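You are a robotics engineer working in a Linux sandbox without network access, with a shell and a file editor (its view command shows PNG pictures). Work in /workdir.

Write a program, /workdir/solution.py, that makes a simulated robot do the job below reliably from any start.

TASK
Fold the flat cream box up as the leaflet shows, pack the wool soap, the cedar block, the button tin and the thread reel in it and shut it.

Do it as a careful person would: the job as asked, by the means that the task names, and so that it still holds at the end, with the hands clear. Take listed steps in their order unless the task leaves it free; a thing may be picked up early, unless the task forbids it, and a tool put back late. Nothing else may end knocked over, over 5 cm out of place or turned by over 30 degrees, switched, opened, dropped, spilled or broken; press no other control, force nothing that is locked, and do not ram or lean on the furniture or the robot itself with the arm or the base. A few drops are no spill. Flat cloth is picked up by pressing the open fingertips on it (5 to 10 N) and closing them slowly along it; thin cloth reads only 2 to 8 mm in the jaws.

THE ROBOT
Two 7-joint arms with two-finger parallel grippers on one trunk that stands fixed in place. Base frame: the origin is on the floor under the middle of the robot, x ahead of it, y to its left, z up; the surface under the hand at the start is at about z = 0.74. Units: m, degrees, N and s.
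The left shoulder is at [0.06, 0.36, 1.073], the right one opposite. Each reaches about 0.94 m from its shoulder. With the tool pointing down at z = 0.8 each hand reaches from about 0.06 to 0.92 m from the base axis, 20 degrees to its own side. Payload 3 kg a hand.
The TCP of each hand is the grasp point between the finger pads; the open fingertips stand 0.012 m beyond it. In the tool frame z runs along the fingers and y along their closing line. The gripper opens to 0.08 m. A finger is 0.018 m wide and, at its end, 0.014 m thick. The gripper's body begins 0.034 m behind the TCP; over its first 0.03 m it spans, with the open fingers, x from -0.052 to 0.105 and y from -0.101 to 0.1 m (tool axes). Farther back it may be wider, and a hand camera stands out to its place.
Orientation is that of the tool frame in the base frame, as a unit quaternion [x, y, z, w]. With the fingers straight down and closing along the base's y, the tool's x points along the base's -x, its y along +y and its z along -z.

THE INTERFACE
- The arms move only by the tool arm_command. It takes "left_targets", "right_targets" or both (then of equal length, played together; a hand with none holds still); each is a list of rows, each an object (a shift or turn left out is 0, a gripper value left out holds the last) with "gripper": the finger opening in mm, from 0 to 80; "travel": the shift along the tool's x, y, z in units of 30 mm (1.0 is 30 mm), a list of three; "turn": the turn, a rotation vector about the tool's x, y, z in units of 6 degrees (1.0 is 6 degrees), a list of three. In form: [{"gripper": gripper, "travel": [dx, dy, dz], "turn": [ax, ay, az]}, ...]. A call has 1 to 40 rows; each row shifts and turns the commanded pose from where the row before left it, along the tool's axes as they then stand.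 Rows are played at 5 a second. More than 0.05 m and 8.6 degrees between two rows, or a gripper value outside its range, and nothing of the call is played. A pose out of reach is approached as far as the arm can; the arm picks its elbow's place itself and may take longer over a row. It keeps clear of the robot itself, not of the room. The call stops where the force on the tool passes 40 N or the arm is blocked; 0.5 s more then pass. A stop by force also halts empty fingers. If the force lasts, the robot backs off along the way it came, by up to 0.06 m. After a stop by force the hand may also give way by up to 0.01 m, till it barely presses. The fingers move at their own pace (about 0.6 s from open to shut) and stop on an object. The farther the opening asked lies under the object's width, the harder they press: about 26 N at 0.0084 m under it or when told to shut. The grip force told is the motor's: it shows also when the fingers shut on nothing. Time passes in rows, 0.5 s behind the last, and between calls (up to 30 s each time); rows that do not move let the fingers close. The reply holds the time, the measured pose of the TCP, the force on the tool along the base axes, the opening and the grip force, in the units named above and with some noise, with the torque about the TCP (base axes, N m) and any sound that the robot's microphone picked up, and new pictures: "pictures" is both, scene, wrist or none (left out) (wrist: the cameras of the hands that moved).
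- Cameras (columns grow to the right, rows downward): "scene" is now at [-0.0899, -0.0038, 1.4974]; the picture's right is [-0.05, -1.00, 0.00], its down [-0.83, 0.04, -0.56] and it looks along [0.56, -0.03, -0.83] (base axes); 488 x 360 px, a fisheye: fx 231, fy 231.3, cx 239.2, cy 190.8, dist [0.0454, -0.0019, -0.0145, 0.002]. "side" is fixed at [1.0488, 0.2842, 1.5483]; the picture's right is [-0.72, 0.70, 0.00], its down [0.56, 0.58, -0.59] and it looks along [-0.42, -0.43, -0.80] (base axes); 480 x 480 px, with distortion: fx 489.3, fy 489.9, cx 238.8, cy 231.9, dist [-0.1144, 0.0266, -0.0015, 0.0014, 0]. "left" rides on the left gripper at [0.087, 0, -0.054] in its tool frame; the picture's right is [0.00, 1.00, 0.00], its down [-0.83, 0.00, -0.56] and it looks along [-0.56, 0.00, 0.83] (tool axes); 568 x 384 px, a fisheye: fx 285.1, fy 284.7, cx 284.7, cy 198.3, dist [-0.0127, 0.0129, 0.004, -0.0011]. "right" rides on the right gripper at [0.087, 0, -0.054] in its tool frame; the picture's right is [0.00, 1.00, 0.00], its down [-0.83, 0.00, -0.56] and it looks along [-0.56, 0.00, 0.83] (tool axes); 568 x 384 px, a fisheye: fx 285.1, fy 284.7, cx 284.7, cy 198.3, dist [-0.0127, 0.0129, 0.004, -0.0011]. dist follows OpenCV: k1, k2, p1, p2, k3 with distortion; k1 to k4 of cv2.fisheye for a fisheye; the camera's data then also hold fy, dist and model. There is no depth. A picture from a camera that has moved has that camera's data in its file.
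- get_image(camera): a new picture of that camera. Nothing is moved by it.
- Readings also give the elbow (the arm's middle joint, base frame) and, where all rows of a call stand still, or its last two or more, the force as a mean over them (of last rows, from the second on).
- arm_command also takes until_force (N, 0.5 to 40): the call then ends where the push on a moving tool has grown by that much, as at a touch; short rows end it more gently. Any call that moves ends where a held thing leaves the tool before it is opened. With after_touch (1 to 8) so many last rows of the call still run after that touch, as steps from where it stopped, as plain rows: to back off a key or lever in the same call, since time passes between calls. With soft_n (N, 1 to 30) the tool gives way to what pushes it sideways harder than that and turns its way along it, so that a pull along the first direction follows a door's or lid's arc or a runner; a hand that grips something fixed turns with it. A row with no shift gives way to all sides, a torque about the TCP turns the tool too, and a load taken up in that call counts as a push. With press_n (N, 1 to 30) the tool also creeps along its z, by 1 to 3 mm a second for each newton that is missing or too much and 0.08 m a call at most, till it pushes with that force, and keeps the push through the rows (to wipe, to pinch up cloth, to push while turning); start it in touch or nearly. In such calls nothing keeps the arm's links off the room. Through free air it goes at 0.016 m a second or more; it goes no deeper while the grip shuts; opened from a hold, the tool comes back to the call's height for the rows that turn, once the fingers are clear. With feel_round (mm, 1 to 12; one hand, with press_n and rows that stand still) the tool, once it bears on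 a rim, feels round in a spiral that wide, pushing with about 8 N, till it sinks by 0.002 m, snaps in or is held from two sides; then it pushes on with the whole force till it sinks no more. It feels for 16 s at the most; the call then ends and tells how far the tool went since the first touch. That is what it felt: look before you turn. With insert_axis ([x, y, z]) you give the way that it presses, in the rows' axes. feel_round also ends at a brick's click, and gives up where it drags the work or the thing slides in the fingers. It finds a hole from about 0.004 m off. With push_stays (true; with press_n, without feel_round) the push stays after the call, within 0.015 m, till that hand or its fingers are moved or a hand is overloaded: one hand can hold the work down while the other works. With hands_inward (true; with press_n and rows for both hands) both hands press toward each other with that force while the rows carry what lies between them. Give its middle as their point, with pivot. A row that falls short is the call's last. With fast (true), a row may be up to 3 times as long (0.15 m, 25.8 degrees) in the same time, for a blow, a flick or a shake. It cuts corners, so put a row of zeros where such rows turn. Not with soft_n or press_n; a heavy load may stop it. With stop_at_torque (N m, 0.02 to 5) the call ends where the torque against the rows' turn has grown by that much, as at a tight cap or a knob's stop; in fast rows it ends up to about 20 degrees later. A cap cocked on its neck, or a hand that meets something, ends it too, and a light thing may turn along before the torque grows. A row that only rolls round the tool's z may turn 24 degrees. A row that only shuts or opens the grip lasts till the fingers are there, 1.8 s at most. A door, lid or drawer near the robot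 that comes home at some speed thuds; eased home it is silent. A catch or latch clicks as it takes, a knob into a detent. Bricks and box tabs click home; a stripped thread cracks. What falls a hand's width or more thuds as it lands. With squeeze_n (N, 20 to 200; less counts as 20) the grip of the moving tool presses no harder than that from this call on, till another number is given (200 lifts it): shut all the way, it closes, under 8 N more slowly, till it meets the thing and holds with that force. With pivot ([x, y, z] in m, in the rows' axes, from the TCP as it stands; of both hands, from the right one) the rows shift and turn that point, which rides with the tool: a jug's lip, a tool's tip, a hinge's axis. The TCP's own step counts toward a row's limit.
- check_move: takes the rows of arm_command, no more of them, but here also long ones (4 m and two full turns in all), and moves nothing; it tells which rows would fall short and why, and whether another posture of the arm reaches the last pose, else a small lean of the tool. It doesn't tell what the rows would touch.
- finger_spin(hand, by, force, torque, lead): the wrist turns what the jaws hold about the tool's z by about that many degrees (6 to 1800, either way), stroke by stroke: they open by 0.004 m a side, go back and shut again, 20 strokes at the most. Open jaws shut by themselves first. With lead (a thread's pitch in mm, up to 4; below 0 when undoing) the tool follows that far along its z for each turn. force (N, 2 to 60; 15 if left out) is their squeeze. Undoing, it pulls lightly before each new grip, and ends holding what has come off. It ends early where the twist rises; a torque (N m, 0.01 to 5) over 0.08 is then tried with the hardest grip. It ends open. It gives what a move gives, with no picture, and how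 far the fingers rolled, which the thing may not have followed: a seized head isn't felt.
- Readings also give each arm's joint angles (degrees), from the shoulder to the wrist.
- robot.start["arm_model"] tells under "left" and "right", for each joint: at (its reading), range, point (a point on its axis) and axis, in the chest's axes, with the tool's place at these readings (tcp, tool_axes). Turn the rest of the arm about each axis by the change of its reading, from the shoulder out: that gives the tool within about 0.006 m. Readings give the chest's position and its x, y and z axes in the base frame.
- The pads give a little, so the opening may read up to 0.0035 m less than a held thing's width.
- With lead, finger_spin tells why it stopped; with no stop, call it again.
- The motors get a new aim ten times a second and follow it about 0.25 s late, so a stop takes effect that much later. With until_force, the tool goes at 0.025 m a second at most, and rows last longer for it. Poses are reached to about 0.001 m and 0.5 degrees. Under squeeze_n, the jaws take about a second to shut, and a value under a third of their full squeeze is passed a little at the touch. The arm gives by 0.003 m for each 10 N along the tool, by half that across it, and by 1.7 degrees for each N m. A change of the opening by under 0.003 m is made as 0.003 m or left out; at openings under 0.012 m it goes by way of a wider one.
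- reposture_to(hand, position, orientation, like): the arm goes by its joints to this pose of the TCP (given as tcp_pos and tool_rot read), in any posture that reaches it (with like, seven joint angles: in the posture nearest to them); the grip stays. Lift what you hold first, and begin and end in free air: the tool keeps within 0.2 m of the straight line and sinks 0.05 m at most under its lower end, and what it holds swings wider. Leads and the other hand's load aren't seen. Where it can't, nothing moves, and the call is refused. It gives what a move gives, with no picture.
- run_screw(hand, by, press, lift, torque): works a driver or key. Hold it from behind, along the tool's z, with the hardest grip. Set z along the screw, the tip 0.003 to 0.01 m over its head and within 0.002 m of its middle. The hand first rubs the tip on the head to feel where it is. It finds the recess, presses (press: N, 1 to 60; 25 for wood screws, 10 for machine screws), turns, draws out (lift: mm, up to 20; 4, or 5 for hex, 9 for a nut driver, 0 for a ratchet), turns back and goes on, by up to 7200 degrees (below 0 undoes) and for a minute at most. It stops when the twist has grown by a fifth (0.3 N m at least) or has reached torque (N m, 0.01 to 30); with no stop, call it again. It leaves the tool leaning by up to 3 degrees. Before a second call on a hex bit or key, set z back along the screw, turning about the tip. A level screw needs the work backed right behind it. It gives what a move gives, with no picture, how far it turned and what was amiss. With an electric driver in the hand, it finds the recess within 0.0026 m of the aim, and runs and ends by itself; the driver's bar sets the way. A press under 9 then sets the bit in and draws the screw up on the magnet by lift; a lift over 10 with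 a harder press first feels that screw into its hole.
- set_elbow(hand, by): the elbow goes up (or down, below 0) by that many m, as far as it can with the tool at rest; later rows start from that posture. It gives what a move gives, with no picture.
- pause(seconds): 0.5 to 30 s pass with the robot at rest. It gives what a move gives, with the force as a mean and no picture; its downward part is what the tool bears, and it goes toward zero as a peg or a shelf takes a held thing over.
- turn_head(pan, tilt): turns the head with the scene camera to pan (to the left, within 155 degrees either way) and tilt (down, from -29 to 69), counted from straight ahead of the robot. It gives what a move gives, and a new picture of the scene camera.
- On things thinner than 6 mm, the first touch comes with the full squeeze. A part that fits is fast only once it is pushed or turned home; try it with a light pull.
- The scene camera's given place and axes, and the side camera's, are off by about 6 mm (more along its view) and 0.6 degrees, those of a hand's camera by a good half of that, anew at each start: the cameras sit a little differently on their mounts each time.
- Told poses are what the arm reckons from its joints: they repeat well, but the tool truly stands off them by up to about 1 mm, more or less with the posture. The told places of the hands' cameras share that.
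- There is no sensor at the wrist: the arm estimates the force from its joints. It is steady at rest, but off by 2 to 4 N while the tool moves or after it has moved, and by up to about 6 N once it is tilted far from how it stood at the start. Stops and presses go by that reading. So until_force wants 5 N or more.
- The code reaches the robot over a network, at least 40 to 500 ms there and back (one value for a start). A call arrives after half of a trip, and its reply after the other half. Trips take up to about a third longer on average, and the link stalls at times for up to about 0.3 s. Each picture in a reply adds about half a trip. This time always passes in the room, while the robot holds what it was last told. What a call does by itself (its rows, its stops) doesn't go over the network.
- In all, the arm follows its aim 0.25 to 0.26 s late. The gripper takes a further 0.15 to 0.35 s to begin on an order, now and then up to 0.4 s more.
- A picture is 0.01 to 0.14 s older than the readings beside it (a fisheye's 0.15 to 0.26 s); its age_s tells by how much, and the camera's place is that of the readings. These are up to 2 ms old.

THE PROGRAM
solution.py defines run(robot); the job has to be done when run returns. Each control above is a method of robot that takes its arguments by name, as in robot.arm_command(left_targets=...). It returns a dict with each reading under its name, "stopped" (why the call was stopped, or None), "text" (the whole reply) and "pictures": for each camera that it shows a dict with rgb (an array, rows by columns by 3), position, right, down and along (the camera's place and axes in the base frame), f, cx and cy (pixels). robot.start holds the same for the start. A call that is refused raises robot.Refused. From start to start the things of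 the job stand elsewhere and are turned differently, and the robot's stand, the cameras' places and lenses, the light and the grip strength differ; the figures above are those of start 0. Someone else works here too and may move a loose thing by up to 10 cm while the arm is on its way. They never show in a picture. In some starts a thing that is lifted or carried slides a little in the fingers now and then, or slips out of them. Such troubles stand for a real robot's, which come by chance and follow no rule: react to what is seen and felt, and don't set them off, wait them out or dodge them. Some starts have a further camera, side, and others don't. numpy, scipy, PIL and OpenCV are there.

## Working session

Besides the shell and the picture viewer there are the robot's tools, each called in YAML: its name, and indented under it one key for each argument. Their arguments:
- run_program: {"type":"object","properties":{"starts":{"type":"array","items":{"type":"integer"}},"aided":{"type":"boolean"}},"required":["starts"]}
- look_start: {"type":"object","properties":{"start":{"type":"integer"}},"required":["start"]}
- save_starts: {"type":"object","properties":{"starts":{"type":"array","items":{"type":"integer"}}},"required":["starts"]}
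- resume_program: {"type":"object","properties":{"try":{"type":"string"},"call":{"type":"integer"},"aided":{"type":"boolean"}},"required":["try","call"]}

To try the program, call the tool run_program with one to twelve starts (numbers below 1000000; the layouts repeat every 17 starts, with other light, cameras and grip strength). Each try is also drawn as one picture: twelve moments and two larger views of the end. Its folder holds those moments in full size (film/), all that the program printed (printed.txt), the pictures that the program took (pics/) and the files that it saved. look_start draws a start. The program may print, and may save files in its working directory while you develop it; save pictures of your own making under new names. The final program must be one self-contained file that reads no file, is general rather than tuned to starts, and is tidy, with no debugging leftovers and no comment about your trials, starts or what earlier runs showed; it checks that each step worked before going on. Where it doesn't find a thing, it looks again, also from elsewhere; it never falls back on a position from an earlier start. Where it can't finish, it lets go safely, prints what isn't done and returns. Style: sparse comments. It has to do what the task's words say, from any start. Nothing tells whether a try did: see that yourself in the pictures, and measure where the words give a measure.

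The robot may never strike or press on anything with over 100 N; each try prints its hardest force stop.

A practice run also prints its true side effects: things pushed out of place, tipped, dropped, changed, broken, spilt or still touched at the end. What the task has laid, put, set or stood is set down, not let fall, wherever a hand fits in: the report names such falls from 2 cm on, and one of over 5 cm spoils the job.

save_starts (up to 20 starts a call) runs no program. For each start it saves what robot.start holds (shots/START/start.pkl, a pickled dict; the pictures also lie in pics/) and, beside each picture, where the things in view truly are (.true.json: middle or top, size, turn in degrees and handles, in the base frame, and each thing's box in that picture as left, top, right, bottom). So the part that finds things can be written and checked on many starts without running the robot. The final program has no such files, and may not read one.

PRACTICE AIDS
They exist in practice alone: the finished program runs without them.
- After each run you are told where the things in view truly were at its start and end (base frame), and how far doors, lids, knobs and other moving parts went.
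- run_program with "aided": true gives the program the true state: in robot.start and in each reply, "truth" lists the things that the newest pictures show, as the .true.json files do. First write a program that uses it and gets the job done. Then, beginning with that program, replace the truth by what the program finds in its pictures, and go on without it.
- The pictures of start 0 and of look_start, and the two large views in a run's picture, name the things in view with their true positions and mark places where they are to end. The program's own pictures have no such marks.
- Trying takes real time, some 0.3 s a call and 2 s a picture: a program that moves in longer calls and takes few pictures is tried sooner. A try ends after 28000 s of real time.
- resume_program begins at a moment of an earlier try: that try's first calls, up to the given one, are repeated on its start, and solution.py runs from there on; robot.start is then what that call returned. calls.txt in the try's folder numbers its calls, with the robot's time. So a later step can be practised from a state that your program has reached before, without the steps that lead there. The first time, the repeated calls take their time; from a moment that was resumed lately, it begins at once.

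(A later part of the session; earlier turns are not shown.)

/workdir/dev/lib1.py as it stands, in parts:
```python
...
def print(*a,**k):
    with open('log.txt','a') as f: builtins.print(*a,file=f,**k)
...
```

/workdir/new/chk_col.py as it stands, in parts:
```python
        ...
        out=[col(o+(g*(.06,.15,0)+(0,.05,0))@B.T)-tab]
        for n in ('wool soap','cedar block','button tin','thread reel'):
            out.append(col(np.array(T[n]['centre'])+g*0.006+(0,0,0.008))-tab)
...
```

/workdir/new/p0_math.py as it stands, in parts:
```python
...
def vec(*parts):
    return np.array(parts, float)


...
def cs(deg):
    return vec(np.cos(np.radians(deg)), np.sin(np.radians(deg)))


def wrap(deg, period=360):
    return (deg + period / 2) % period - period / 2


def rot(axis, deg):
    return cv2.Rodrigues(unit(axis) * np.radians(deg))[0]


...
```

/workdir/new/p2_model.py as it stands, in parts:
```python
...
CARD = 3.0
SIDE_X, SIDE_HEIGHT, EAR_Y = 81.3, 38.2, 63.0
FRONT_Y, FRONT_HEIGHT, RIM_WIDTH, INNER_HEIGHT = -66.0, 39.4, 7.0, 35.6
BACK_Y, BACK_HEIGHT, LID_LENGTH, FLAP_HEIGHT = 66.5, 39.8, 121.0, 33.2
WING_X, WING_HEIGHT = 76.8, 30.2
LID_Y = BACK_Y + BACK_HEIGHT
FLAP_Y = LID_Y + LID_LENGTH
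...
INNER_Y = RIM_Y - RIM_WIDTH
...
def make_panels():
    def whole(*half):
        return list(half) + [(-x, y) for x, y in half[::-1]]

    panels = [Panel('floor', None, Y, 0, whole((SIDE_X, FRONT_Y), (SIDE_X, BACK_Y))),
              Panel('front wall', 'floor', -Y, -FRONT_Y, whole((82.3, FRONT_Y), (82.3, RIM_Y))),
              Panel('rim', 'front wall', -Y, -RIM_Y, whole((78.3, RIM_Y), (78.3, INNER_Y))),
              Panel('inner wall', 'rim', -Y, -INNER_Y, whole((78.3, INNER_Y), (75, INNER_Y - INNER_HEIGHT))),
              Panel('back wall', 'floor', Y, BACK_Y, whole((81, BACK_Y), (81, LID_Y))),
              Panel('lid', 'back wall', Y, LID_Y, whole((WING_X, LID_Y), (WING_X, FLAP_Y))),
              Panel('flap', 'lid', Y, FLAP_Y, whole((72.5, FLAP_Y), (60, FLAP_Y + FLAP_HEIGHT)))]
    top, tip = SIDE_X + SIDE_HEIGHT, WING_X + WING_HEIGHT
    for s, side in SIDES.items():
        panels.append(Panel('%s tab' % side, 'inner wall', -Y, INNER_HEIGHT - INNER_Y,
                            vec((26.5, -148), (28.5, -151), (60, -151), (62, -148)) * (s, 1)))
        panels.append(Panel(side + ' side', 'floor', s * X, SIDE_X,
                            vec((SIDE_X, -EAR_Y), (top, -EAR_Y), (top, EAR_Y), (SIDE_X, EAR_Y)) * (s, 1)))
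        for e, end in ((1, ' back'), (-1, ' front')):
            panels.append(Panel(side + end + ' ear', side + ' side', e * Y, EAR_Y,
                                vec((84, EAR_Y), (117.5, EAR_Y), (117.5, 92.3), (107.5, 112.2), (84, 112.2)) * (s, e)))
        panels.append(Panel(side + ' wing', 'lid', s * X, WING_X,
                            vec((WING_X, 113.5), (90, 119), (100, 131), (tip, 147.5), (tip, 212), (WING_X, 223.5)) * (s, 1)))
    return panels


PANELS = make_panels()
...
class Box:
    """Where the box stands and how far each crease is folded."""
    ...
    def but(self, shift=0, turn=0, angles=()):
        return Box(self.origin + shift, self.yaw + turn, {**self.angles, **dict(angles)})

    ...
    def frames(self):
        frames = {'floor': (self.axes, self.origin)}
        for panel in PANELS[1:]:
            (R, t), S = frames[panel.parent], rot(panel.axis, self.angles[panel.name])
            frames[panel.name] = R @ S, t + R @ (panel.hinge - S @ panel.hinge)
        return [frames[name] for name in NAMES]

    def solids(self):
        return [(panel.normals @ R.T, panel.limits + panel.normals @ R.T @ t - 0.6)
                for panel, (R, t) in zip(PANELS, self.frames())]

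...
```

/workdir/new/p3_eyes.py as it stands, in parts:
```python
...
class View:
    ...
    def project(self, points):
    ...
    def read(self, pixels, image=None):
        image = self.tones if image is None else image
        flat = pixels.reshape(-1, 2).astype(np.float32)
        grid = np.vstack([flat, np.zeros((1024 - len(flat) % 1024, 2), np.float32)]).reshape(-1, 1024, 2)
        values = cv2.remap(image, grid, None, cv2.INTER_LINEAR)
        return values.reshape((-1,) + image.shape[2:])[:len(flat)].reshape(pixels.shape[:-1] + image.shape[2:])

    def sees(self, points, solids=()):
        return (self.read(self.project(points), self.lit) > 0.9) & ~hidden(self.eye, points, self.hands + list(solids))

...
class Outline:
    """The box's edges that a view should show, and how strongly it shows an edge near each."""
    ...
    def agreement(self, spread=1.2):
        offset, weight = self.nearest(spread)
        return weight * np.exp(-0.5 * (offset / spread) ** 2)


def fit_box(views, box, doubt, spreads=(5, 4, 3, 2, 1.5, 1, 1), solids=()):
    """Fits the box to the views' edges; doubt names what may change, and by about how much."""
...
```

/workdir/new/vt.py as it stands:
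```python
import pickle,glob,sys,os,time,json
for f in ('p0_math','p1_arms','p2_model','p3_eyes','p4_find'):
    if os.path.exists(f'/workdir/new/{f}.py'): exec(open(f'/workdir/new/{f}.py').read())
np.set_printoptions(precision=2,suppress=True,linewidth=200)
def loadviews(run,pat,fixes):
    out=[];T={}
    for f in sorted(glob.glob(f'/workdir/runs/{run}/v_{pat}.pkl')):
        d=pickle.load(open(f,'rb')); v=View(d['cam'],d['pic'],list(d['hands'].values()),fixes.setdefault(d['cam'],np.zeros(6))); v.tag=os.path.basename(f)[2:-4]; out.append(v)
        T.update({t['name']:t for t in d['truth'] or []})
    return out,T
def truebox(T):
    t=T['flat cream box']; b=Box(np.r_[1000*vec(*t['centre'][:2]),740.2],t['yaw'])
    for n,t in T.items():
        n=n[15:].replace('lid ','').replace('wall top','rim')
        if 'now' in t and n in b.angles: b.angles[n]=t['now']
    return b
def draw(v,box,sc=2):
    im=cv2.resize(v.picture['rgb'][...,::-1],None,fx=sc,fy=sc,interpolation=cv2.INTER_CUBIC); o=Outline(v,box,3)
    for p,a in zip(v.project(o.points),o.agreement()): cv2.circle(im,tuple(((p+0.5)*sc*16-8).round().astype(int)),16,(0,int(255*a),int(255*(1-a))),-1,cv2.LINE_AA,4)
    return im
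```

```bash
cd /workdir/new && python3 - <<'E'
s=open('p2_model.py').read()
s=s.replace('''SIDE_X, SIDE_HEIGHT, EAR_Y = 81.3, 38.2, 63.0
FRONT_Y, FRONT_HEIGHT, RIM_WIDTH, INNER_HEIGHT = -66.0, 39.4, 7.0, 35.6
BACK_Y, BACK_HEIGHT, LID_LENGTH, FLAP_HEIGHT = 66.5, 39.8, 121.0, 33.2
WING_X, WING_HEIGHT = 76.8, 30.2''','''SIDE_X, SIDE_HEIGHT, EAR_Y = 81.4, 38.1, 63.2
FRONT_Y, FRONT_HEIGHT, RIM_WIDTH, INNER_HEIGHT = -66.6, 38.9, 6.9, 37.1
BACK_Y, BACK_HEIGHT, LID_LENGTH, FLAP_HEIGHT = 66.6, 39.0, 122.9, 30.7
WING_X, WING_HEIGHT = 76.9, 30.1''')
s=s.replace("vec((26.5, -148), (28.5, -151), (60, -151), (62, -148))","vec((26.5, edge), (28.5, edge - 3), (60, edge - 3), (62, edge))").replace("top, tip = SIDE_X + SIDE_HEIGHT, WING_X + WING_HEIGHT","top, tip, edge = SIDE_X + SIDE_HEIGHT, WING_X + WING_HEIGHT, INNER_Y - INNER_HEIGHT").replace("INNER_HEIGHT - INNER_Y,","-edge,").replace("'%s tab' % side","side + ' tab'")
s=s.replace("for e, end in ((1, ' back'), (-1, ' front')):","for e, end, y in ((1, ' back', 110.7), (-1, ' front', 113.8)):").replace("(117.5, 92.3), (107.5, 112.2), (84, 112.2)","(117.5, y - 20), (107.5, y), (84, y)")
s=s.replace("(WING_X, 113.5), (90, 119), (100, 131), (tip, 147.5), (tip, 212), (WING_X, 223.5)","(WING_X, 112), (90, 117.5), (100, 129.5), (tip, 146), (tip, 210.5), (WING_X, 222)").replace("(72.5, FLAP_Y)","(71.7, FLAP_Y)")
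open('p2_model.py','w').write(s)
E
cat > p4_find.py <<'E'
# ---------------------------------------------------------------- finding things

CELL = 4.0
GRID = np.stack(np.meshgrid(np.arange(200, 1050, CELL), np.arange(-620, 480, CELL), [0], indexing='ij'), -1)[:, :, 0]


def cell_of(points):
    return np.round((np.asarray(points)[..., :2] - GRID[0, 0, :2]) / CELL).astype(int)


def paint(polygons, shape=GRID.shape[:2], origin=GRID[0, 0, :2]):
    mask = np.zeros(shape, np.uint8)
    for corners in polygons:
        cv2.fillConvexPoly(mask, cv2.convexHull(np.round((corners[:, :2] - origin) / CELL * 8).astype(np.int32)[:, ::-1]), 1, shift=3)
    return mask


def footprint(box):
    return [panel.corners @ R.T + t for panel, (R, t) in zip(PANELS, box.frames())]


def distance_from(mask):
    return CELL * cv2.distanceTransform(1 - mask.astype(np.uint8), cv2.DIST_L2, 5)


def from_above(view, height, image=None, solids=()):
    """The picture laid on a level plane, and where it is to be trusted."""
    points = GRID + height * Z
    coarse = points[::3, ::3]
    seen = view.sees(coarse.reshape(-1, 3), solids).reshape(coarse.shape[:2]).astype(np.uint8)
    seen = cv2.erode(seen, np.ones((2, 2))).repeat(3, 0).repeat(3, 1)[:len(GRID), :GRID.shape[1]] > 0
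    return view.read(view.project(points), image), seen


def warmth(tones):
    return tones[..., 1] - 0.5 * tones[..., 2]


def blank_guesses(view, height):
    """Poses of the flat blank at which its outline best parts pale card from warm wood."""
    tones, seen = from_above(view, height + CARD)
    middle = seen & (np.abs(GRID[..., :2] - (620, -80)).max(-1) < 230)
    wood = np.percentile(warmth(tones)[middle], 70)
    warm = np.where(seen, np.clip((warmth(tones) - wood) / 0.12 + 0.5, -0.5, 0.5), 0).astype(np.float32)
    rated = []
    for yaw in range(0, 360, 3):
        inside = paint(footprint(Box((0, 0, 0), yaw).but(rot(Z, yaw) @ vec(0, -55, 0))), (121, 121), -60 * CELL)
        ring = (distance_from(inside) < 14) & (inside == 0)
        rim = (distance_from(1 - inside) < 14) & (inside > 0)
        score = cv2.filter2D(warm, -1, (ring / ring.sum() - rim / rim.sum()).astype(np.float32))
        k = np.unravel_index(score.argmax(), score.shape)
        rated.append((score[k], Box(GRID[k] + height * Z - rot(Z, yaw) @ vec(0, 55, 0), yaw)))
    guesses = []
    for _, box in sorted(rated, key=lambda pair: -pair[0]):
        if all(abs(wrap(box.yaw - other.yaw)) > 20 for other in guesses):
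            guesses.append(box)
    return guesses[:3]


def wood_tone(view, box):
    tones, seen = from_above(view, box.origin[2], solids=box.solids())
    gap = distance_from(paint(footprint(box)))
    tones = tones[seen & (gap > 8) & (gap < 90)]
    if len(tones) < 50:
        return None
    return np.median(tones[warmth(tones) > np.percentile(warmth(tones), 40)], 0)


class Table:
    """The bare part of the table: its near edge, its left edge and the foot of the leaflet."""

    def __init__(self, view, box, covered):
        self.height = box.origin[2]
        tones, seen = from_above(view, self.height)
        off = cv2.blur(tones, (2, 2)) - wood_tone(view, box)
        wood = (warmth(off) > -0.085) & (warmth(off) < 0.15) & (off[..., 0] > -1)
        bare = cv2.morphologyEx((wood | covered).astype(np.uint8), cv2.MORPH_OPEN, np.ones((3, 3)))
        labels = cv2.connectedComponents(bare, connectivity=4)[1]
        bare = labels == labels[tuple(cell_of(box.origin))]
        bare = cv2.morphologyEx(bare.astype(np.uint8), cv2.MORPH_CLOSE, np.ones((3, 3))) > 0
        xs, ys = GRID[:, 0, 0], GRID[0, :, 1]
        beside = (ys > box.origin[1] - 200) & (ys < box.origin[1] + 50)
        self.near = np.median(xs[bare[:, beside].argmax(0)])
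        rows = (xs > self.near + 30) & (xs < 950)
        self.left = np.percentile(ys[::-1][bare[rows, ::-1].argmax(1)], 30)
        rows = (xs > self.near + 140) & (xs < self.near + 470)
        stops = ~bare[rows] & (ys < self.left - 350)
        x, y = xs[rows], ys[::-1][stops[:, ::-1].argmax(1)]
        i, j = np.triu_indices(len(x), 15)
        self.slope = np.median((y[j] - y[i]) / (x[j] - x[i]))
        self.offset = np.median(y - self.slope * x)
        on_top = (GRID[..., 0] > self.near + 12) & (GRID[..., 1] < self.left - 12)
        self.free = distance_from(on_top & ~bare)

    def foot(self, x):
        return self.offset + self.slope * x

    def leaflet_gap(self, points):
        """Distance in front of the leaflet, which leans away from its foot."""
        rise = np.clip(points[:, 2] - self.height, 0, None)
        return np.maximum(0.8 * (points[:, 1] - self.foot(points[:, 0]) + 0.7 * rise), rise - 270)


class Thing:
    """One of the things to pack: length, width and height, and its colour against the wood."""

    def __init__(self, name, size, is_round, colour):
        self.name, self.size, self.round, self.colour = name, vec(*size), is_round, colour
        self.place, self.yaw, self.packed = None, 0.0, False

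    @property
    def radius(self):
        return self.size[0] / 2 if self.round else np.linalg.norm(self.size[:2]) / 2

    def corners(self, place, yaw):
        ring = cs(np.arange(0, 360, 18)).T if self.round else vec((1, 1), (-1, 1), (-1, -1), (1, -1))
        base = np.c_[ring * self.size[:2] / 2, np.zeros(len(ring))] @ rot(Z, yaw).T + place
        return np.vstack([base, base + self.size[2] * Z])


def ramp(value, low, high):
    return np.clip((value - low) / (high - low), 0, 1)


def make_things():
    return [Thing('wool soap', (56, 36, 19), False, lambda red, blue: ramp(-red, 0.19, 0.28) * ramp(blue, 0.13, 0.22)),
            Thing('cedar block', (55, 32, 18), False,
                  lambda red, blue: ramp(red, 0.12, 0.22) * ramp(-red, -0.6, -0.48) * ramp(blue + 0.4 * red, -0.08, -0.02)),
            Thing('button tin', (42, 42, 18), True, lambda red, blue: ramp(-red, 0.22, 0.36) * ramp(-blue, -0.06, 0.04)),
            Thing('thread reel', (32, 32, 21), True, lambda red, blue: ramp(red, 0.45, 0.65) * ramp(blue, -0.2, -0.1))]


E
cat > c2.py <<'E'
exec(open('/workdir/new/vt.py').read())
ims=[]
for run in sys.argv[1:]:
    fx={}; V,T=loadviews(run,'0_*',fx); b0=truebox(T); t=time.time(); sc=[v for v in V if v.camera=='scene'][0]
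    G=blank_guesses(sc,740); print(run,[(g.origin[:2]-b0.origin[:2],wrap(g.yaw-b0.yaw)) for g in G],round(time.time()-t,1))
    R=[]
    for g in G:
        for f in fx.values(): f[:]=0
        b=fit_box(V,g,{'x':20,'y':20,'yaw':5,**{(h,k):(4,4,6,.4,.4,.4)[k]*(1.7 if h=='scene' else 1) for h in fx for k in range(6)}},(8,6,5,4,3,2,1.5,1))
        R.append((np.mean([Outline(v,b,3).agreement().mean() for v in V]),b,{k:f.copy() for k,f in fx.items()}))
    print(np.array([r[0] for r in R])); _,b,f=max(R,key=lambda r:r[0])
    for k in fx: fx[k][:]=f[k]
    print(b.origin-b0.origin,wrap(b.yaw-b0.yaw),round(time.time()-t,1))
    things=make_things(); cov=distance_from(paint(footprint(b)))<10
    for th in things: cov|=np.linalg.norm(GRID[...,:2]-1000*vec(*T[th.name]['centre'][:2]),axis=2)<th.radius+22
    tb=Table(sc,b,cov); L=T['box leaflet']; print('table',tb.near,tb.left,round(tb.foot(600)),round(tb.slope,2),'true',round(1000*L['centre'][1]+96.5/abs(cs(L['yaw'])[0])+np.tan(np.radians(L['yaw']))*(600-1000*L['centre'][0])),round(np.tan(np.radians(L['yaw'])),2))
    row=[from_above(sc,740,sc.picture['rgb'])[0][...,::-1].copy()]; row[0][tb.free<1]//=np.array([2,2,1],np.uint8)
    for v in V:
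        w=wood_tone(v,b); off=v.tones-w; c=[th.colour(off[...,1],off[...,2]) for th in things]
        im=v.picture['rgb'][...,::-1].mean(2,keepdims=True)*0.4+sum(k[...,None]*vec(*col) for k,col in zip(c,((255,0,0),(0,200,200),(0,255,0),(0,0,255))))
        row.append(from_above(v,750,np.clip(im,0,255).astype(np.uint8))[0])
    ims.append(np.hstack([r[::-1,::-1] for r in row]))
cv2.imwrite('/workdir/view/m.png',cv2.resize(np.vstack(ims),None,fx=1.3,fy=1.3))
E
python3 c2.py 083_start0 083_start9 084_start4 084_start15 084_start11
```

```text
083_start0 [(array([13.25,  3.7 ]), 1.0), (array([  27.6 , -101.32]), -176.0), (array([  20.08, -425.88]), 88.0)] 0.4
[0.82 0.31 0.38]
[ 0.64  1.91 -0.2 ] 0.2877805187050626 0.9
table 336.0 148.0 -328 0.0 true -334 0.0
083_start9 [(array([0.71, 6.35]), 0.0), (array([-36.  , -93.31]), -177.0), (array([ -64.8 , -384.44]), 123.0)] 0.4
[0.85 0.32  nan]
[ 2.23  3.05 -0.2 ] 0.4728334247200223 0.8
table 336.0 100.0 -390 0.15 true -393 0.14
084_start4 [(array([  8.4 , -10.32]), -1.0), (array([  22.68, -475.4 ]), -91.0), (array([ 126.13, -498.24]), 83.0)] 0.4
[0.83 0.38 0.37]
[ 0.68 -1.79 -0.2 ] -0.5188173508524869 0.8
table 380.0 244.0 -252 -0.21 true -254 -0.23
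084_start15 [(array([-3.  ,  5.31]), 2.0), (array([-34.24, -96.13]), -175.0), (array([-106.32, -426.4 ]), 101.0)] 0.4
[0.83 0.31 0.36]
[-1.12  4.   -0.2 ] 0.19528904374391232 0.9
table 380.0 248.0 -235 -0.2 true -243 -0.21
084_start11 [(array([-2.37,  8.25]), 0.0), (array([ 40.97, -87.01]), -177.0), (array([ -74.92, -424.88]), 69.0)] 0.4
[0.82 0.31 0.33]
[-1.21 -0.63 -0.2 ] -0.7985105247960291 0.9
table 284.0 144.0 -328 0.0 true -329 -0.02/workdir/new/c2.py:10: RuntimeWarning: Mean of empty slice.
  R.append((np.mean([Outline(v,b,3).agreement().mean() for v in V]),b,{k:f.copy() for k,f in fx.items()}))
numpy/_core/_methods.py:144: RuntimeWarning: invalid value encountered in scalar divide
  ret = ret.dtype.type(ret / rcount)
```

View /workdir/view/m.png

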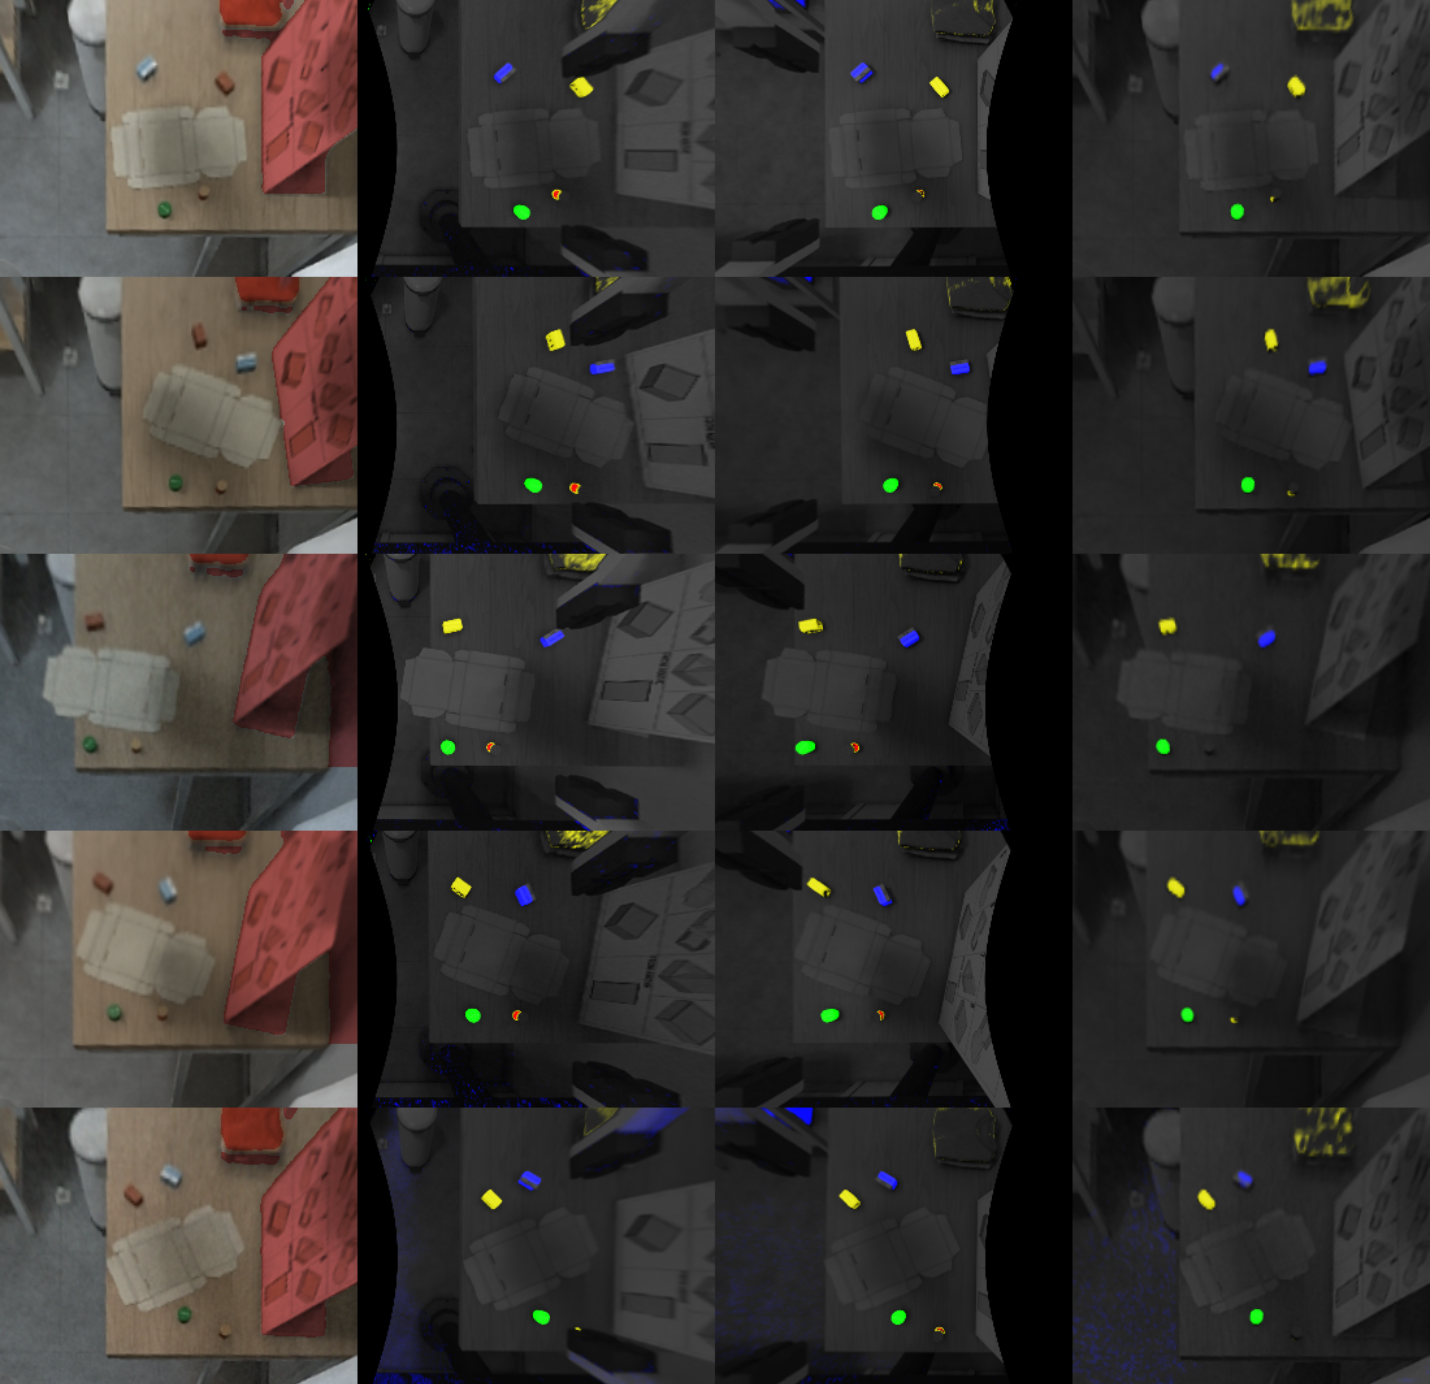

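```bash
cd /workdir/new; ls -la; cat p0_math.py p1_arms.py
```

```text
total 68
drwxr-xr-x  2 agent agent 4096 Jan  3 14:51 .
drwxr-xr-x 10 agent agent 4096 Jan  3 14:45 ..
-rw-r--r--  1 agent agent 1326 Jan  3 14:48 c1.py
-rw-r--r--  1 agent agent 1850 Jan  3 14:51 c2.py
-rw-r--r--  1 agent agent 1409 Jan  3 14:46 chk_col.py
-rwxr-xr-x  1 agent agent   93 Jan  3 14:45 mk
-rw-r--r--  1 agent agent 1647 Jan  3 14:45 p0_math.py
-rw-r--r--  1 agent agent 6800 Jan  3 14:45 p1_arms.py
-rw-r--r--  1 agent agent 5742 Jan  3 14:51 p2_model.py
-rw-r--r--  1 agent agent 7989 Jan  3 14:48 p3_eyes.py
-rw-r--r--  1 agent agent 5997 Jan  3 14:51 p4_find.py
-rw-r--r--  1 agent agent 1285 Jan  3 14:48 t1.py
-rw-r--r--  1 agent agent 1190 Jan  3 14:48 vt.py
"""Folds the flat mailer box, packs four things into it and shuts it.

Lengths are in mm and angles in degrees. A pose is (position, rotation matrix).
The box frame lies under the middle of the box's floor, with y toward the lid.
"""
import re

import cv2
import numpy as np
from scipy.optimize import minimize
from scipy.spatial.transform import Rotation

X, Y, Z = np.eye(3)
HANDS = ('left', 'right')
OUTWARD = {'left': Y, 'right': -Y}


class Failed(Exception):
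    """A step did not work; it may be tried again."""


def vec(*parts):
    return np.array(parts, float)


def unit(v):
    return np.asarray(v, float) / np.linalg.norm(v)


def cs(deg):
    return vec(np.cos(np.radians(deg)), np.sin(np.radians(deg)))


def wrap(deg, period=360):
    return (deg + period / 2) % period - period / 2


def rot(axis, deg):
    return cv2.Rodrigues(unit(axis) * np.radians(deg))[0]


def lean(toward, deg):
    return rot(np.cross(Z, toward), deg)


def upright(camera):
    """Tool axes with the fingers down and the hand's camera on the given side."""
    return np.column_stack([unit(camera), np.cross(-Z, unit(camera)), -Z])


def up(pose, height):
    return pose[0] + height * Z, pose[1]


def line(a, b, step, swing=8):
    """Poses from a to b, at most step mm and swing degrees apart; b may bring an opening."""
    turn = Rotation.from_matrix(a[1].T @ b[1]).as_rotvec()
    n = max(1, int(np.ceil(max(np.linalg.norm(b[0] - a[0]) / step, np.degrees(np.linalg.norm(turn)) / swing))))
    return [(a[0] + (b[0] - a[0]) * k / n, a[1] @ cv2.Rodrigues(turn * k / n)[0]) + (tuple(b[2:]) if k == 1 else ())
            for k in range(1, n + 1)]


# ---------------------------------------------------------------- arms

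TIP = 12.0
FINGER = 12.8
JOINT_STIFFNESS = vec(4500, 4500, 3500, 3500, 2000, 2000, 2000)
CAMERA_PLACE = vec(87, 0, -54)


def hand_blocks(opening):
    """The hand as blocks in its tool frame: (block, axis, low or high)."""
    a = opening / 2
    return vec((-9, 9, a, a + 12, -6, 12), (-10.5, 10.5, a + 4, a + 26, -34, -6),
               (-9, 9, -a - 12, -a, -6, 12), (-10.5, 10.5, -a - 26, -a - 4, -34, -6),
               (-21, 21, -100, 100, -55, -34), (-31, 31, -104, 104, -100, -55), (-52, -28, -17, 17, -83, -45),
               (-42, 42, -42, 42, -290, -107), (-30, 30, -95, 95, -160, -107),
               (25, 75, -6, 6, -95, -68), (66, 109, -17, 17, -92, -50)).reshape(-1, 3, 2)


def hand_points(opening):
    grids = [np.meshgrid(*[np.linspace(lo, hi, max(2, int((hi - lo) / 12) + 1)) for lo, hi in block])
             for block in hand_blocks(opening)]
    return np.vstack([np.stack(grid, -1).reshape(-1, 3) for grid in grids])


def hand_gap(a, b):
    """Distance between two hands, each given as (position, rotation, opening)."""
    gaps = []
    for one, other in ((a, b), (b, a)):
        points = (hand_points(one[2]) @ one[1].T + one[0] - other[0]) @ other[1]
        blocks = hand_blocks(other[2])
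        d = np.maximum(blocks[None, :, :, 0] - points[:, None], points[:, None] - blocks[None, :, :, 1])
        gaps.append((np.linalg.norm(np.maximum(d, 0), axis=2) + np.minimum(d.max(2), 0)).min())
    return min(gaps)


class Arms:
    """Plays paths of base-frame poses and keeps track of what was commanded."""

    def __init__(self, robot):
        self.robot = robot
        self.reply = robot.start
        self.model = robot.start['arm_model']
        self.aim = {h: self.pose(h) for h in HANDS}

    def pose(self, h):
        return (1000 * vec(*self.reply[h + '_tcp_pos']), Rotation.from_quat(self.reply[h + '_tool_rot']).as_matrix())

    def opening(self, h):
        return 1000 * self.reply[h + '_opening']

    def force(self, h):
        return vec(*self.reply[h + '_force'])

    def lag(self, h):
        return self.pose(h)[0] - self.aim[h][0]

    def shoulder(self, h):
        return 1000 * (vec(*self.model[h]['point'][0]) + self.reply['chest position'])

    def rows(self, h, poses):
        (p, R), rows = self.aim[h], []
        for q, Q, *opening in poses:
            rows.append({'travel': (R.T @ (q - p) / 30).tolist(),
                         'turn': (np.degrees(Rotation.from_matrix(R.T @ Q).as_rotvec()) / 6).tolist()})
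            if opening:
                rows[-1]['gripper'] = float(np.clip(opening[0], 0, 80))
            p, R = q, Q
        return rows

    def path(self, h, way, step=40, start=None):
        """Rows through the way's poses; wide turns go round by the side that the wrist allows."""
        def bearing(pose):
            camera = pose[1][:, 0]
            return np.degrees(np.arctan2(np.cross(OUTWARD[h], camera)[2], OUTWARD[h] @ camera))

        poses, a = [], start or self.aim[h]
        for b in way:
            if abs(bearing(b) - bearing(a)) > 150:
                middle = (a[0] + b[0]) / 2, upright(rot(Z, (bearing(a) + bearing(b)) / 2) @ OUTWARD[h])
                poses += line(a, middle, step)
                a = middle
            poses += line(a, b, step)
            a = b
        return poses

    def check_gap(self, paths):
        n = len(next(iter(paths.values())))
        opening = {h: self.opening(h) for h in HANDS}
        for i in range(n):
            now = {h: paths[h][i] if h in paths else self.pose(h) for h in HANDS}
            opening.update({h: now[h][2] for h in HANDS if len(now[h]) > 2})
            if (n - 1 - i) % 2 == 0 and np.linalg.norm(now['left'][0] - now['right'][0]) < 260:
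                if hand_gap(*[now[h][:2] + (opening[h],) for h in HANDS]) < -1:
                    raise Failed('the hands would meet')

    def play(self, paths, carrying=False, **options):
        """Plays both hands' rows together; tells whether it ended at a touch."""
        n = max(map(len, paths.values()))
        paths = {h: poses + [poses[-1][:2]] * (n - len(poses)) for h, poses in paths.items()}
        self.check_gap(paths)
        done = 0
        while done < n:
            part = {h: poses[done:done + 40] for h, poses in paths.items()}
            self.reply = self.robot.arm_command(**{h + '_targets': self.rows(h, part[h]) for h in part}, **options)
            stop = self.reply['stopped']
            if not stop and 'out of reach' not in self.reply['text']:
                self.aim.update({h: part[h][-1][:2] for h in part})
                done += 40
                continue
            self.aim.update({h: self.pose(h) for h in part})
            if stop and 'until_force' in options:
                return True
            row = re.search(r'row (\d+)', stop or '')
            if carrying or not row or 'held thing' not in stop:
                raise Failed(stop or 'a pose is out of reach')
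            done += int(row.group(1))
            if done < n:
                rest = {h: line(self.aim[h], poses[done], 10) + poses[done + 1:] for h, poses in paths.items()}
                return self.play(rest, **options)
        return False

    def go(self, h, *way, step=40, grip=None, **options):
        poses = self.path(h, way, step)
        if grip is not None:
            poses[0] = poses[0][:2] + (grip,)
        return self.play({h: poses}, **options)

    def both(self, ways, step=40, **options):
        return self.play({h: self.path(h, way, step) for h, way in ways.items()}, **options)

    def wait(self, seconds):
        self.reply = self.robot.pause(seconds=seconds)

    def reaches(self, h, way):
        rows = self.rows(h, self.path(h, way, 2000)[:40])
        return 'short by' not in self.robot.check_move(**{h + '_targets': rows})['text']

    def jacobian(self, h):
        model, R, t, axes, points = self.model[h], np.eye(3), np.zeros(3), [], []
        for axis, point, turn in zip(model['axis'], model['point'], vec(*self.reply[h + '_joint angles']) - model['at']):
            axes.append(R @ axis)
            points.append(R @ point + t)
            S = rot(axes[-1], turn)
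            R, t = S @ R, S @ (t - points[-1]) + points[-1]
        tcp = R @ model['tcp'] + t
        return np.array([np.r_[np.cross(a, tcp - p), a] for a, p in zip(axes, points)]).T

    def loaded(self, h, pose, force):
        """The pose to command so that the tool stands at pose while force acts on it."""
        (p, R), J = pose[:2], self.jacobian(h)
        give = J @ (J[:3].T @ force / JOINT_STIFFNESS)
        flex = R @ (vec(0.15, 0.15, 0.3) * (R.T @ force))
        return (p - 1000 * give[:3] - flex, cv2.Rodrigues(-give[3:])[0] @ R) + tuple(pose[2:])
```

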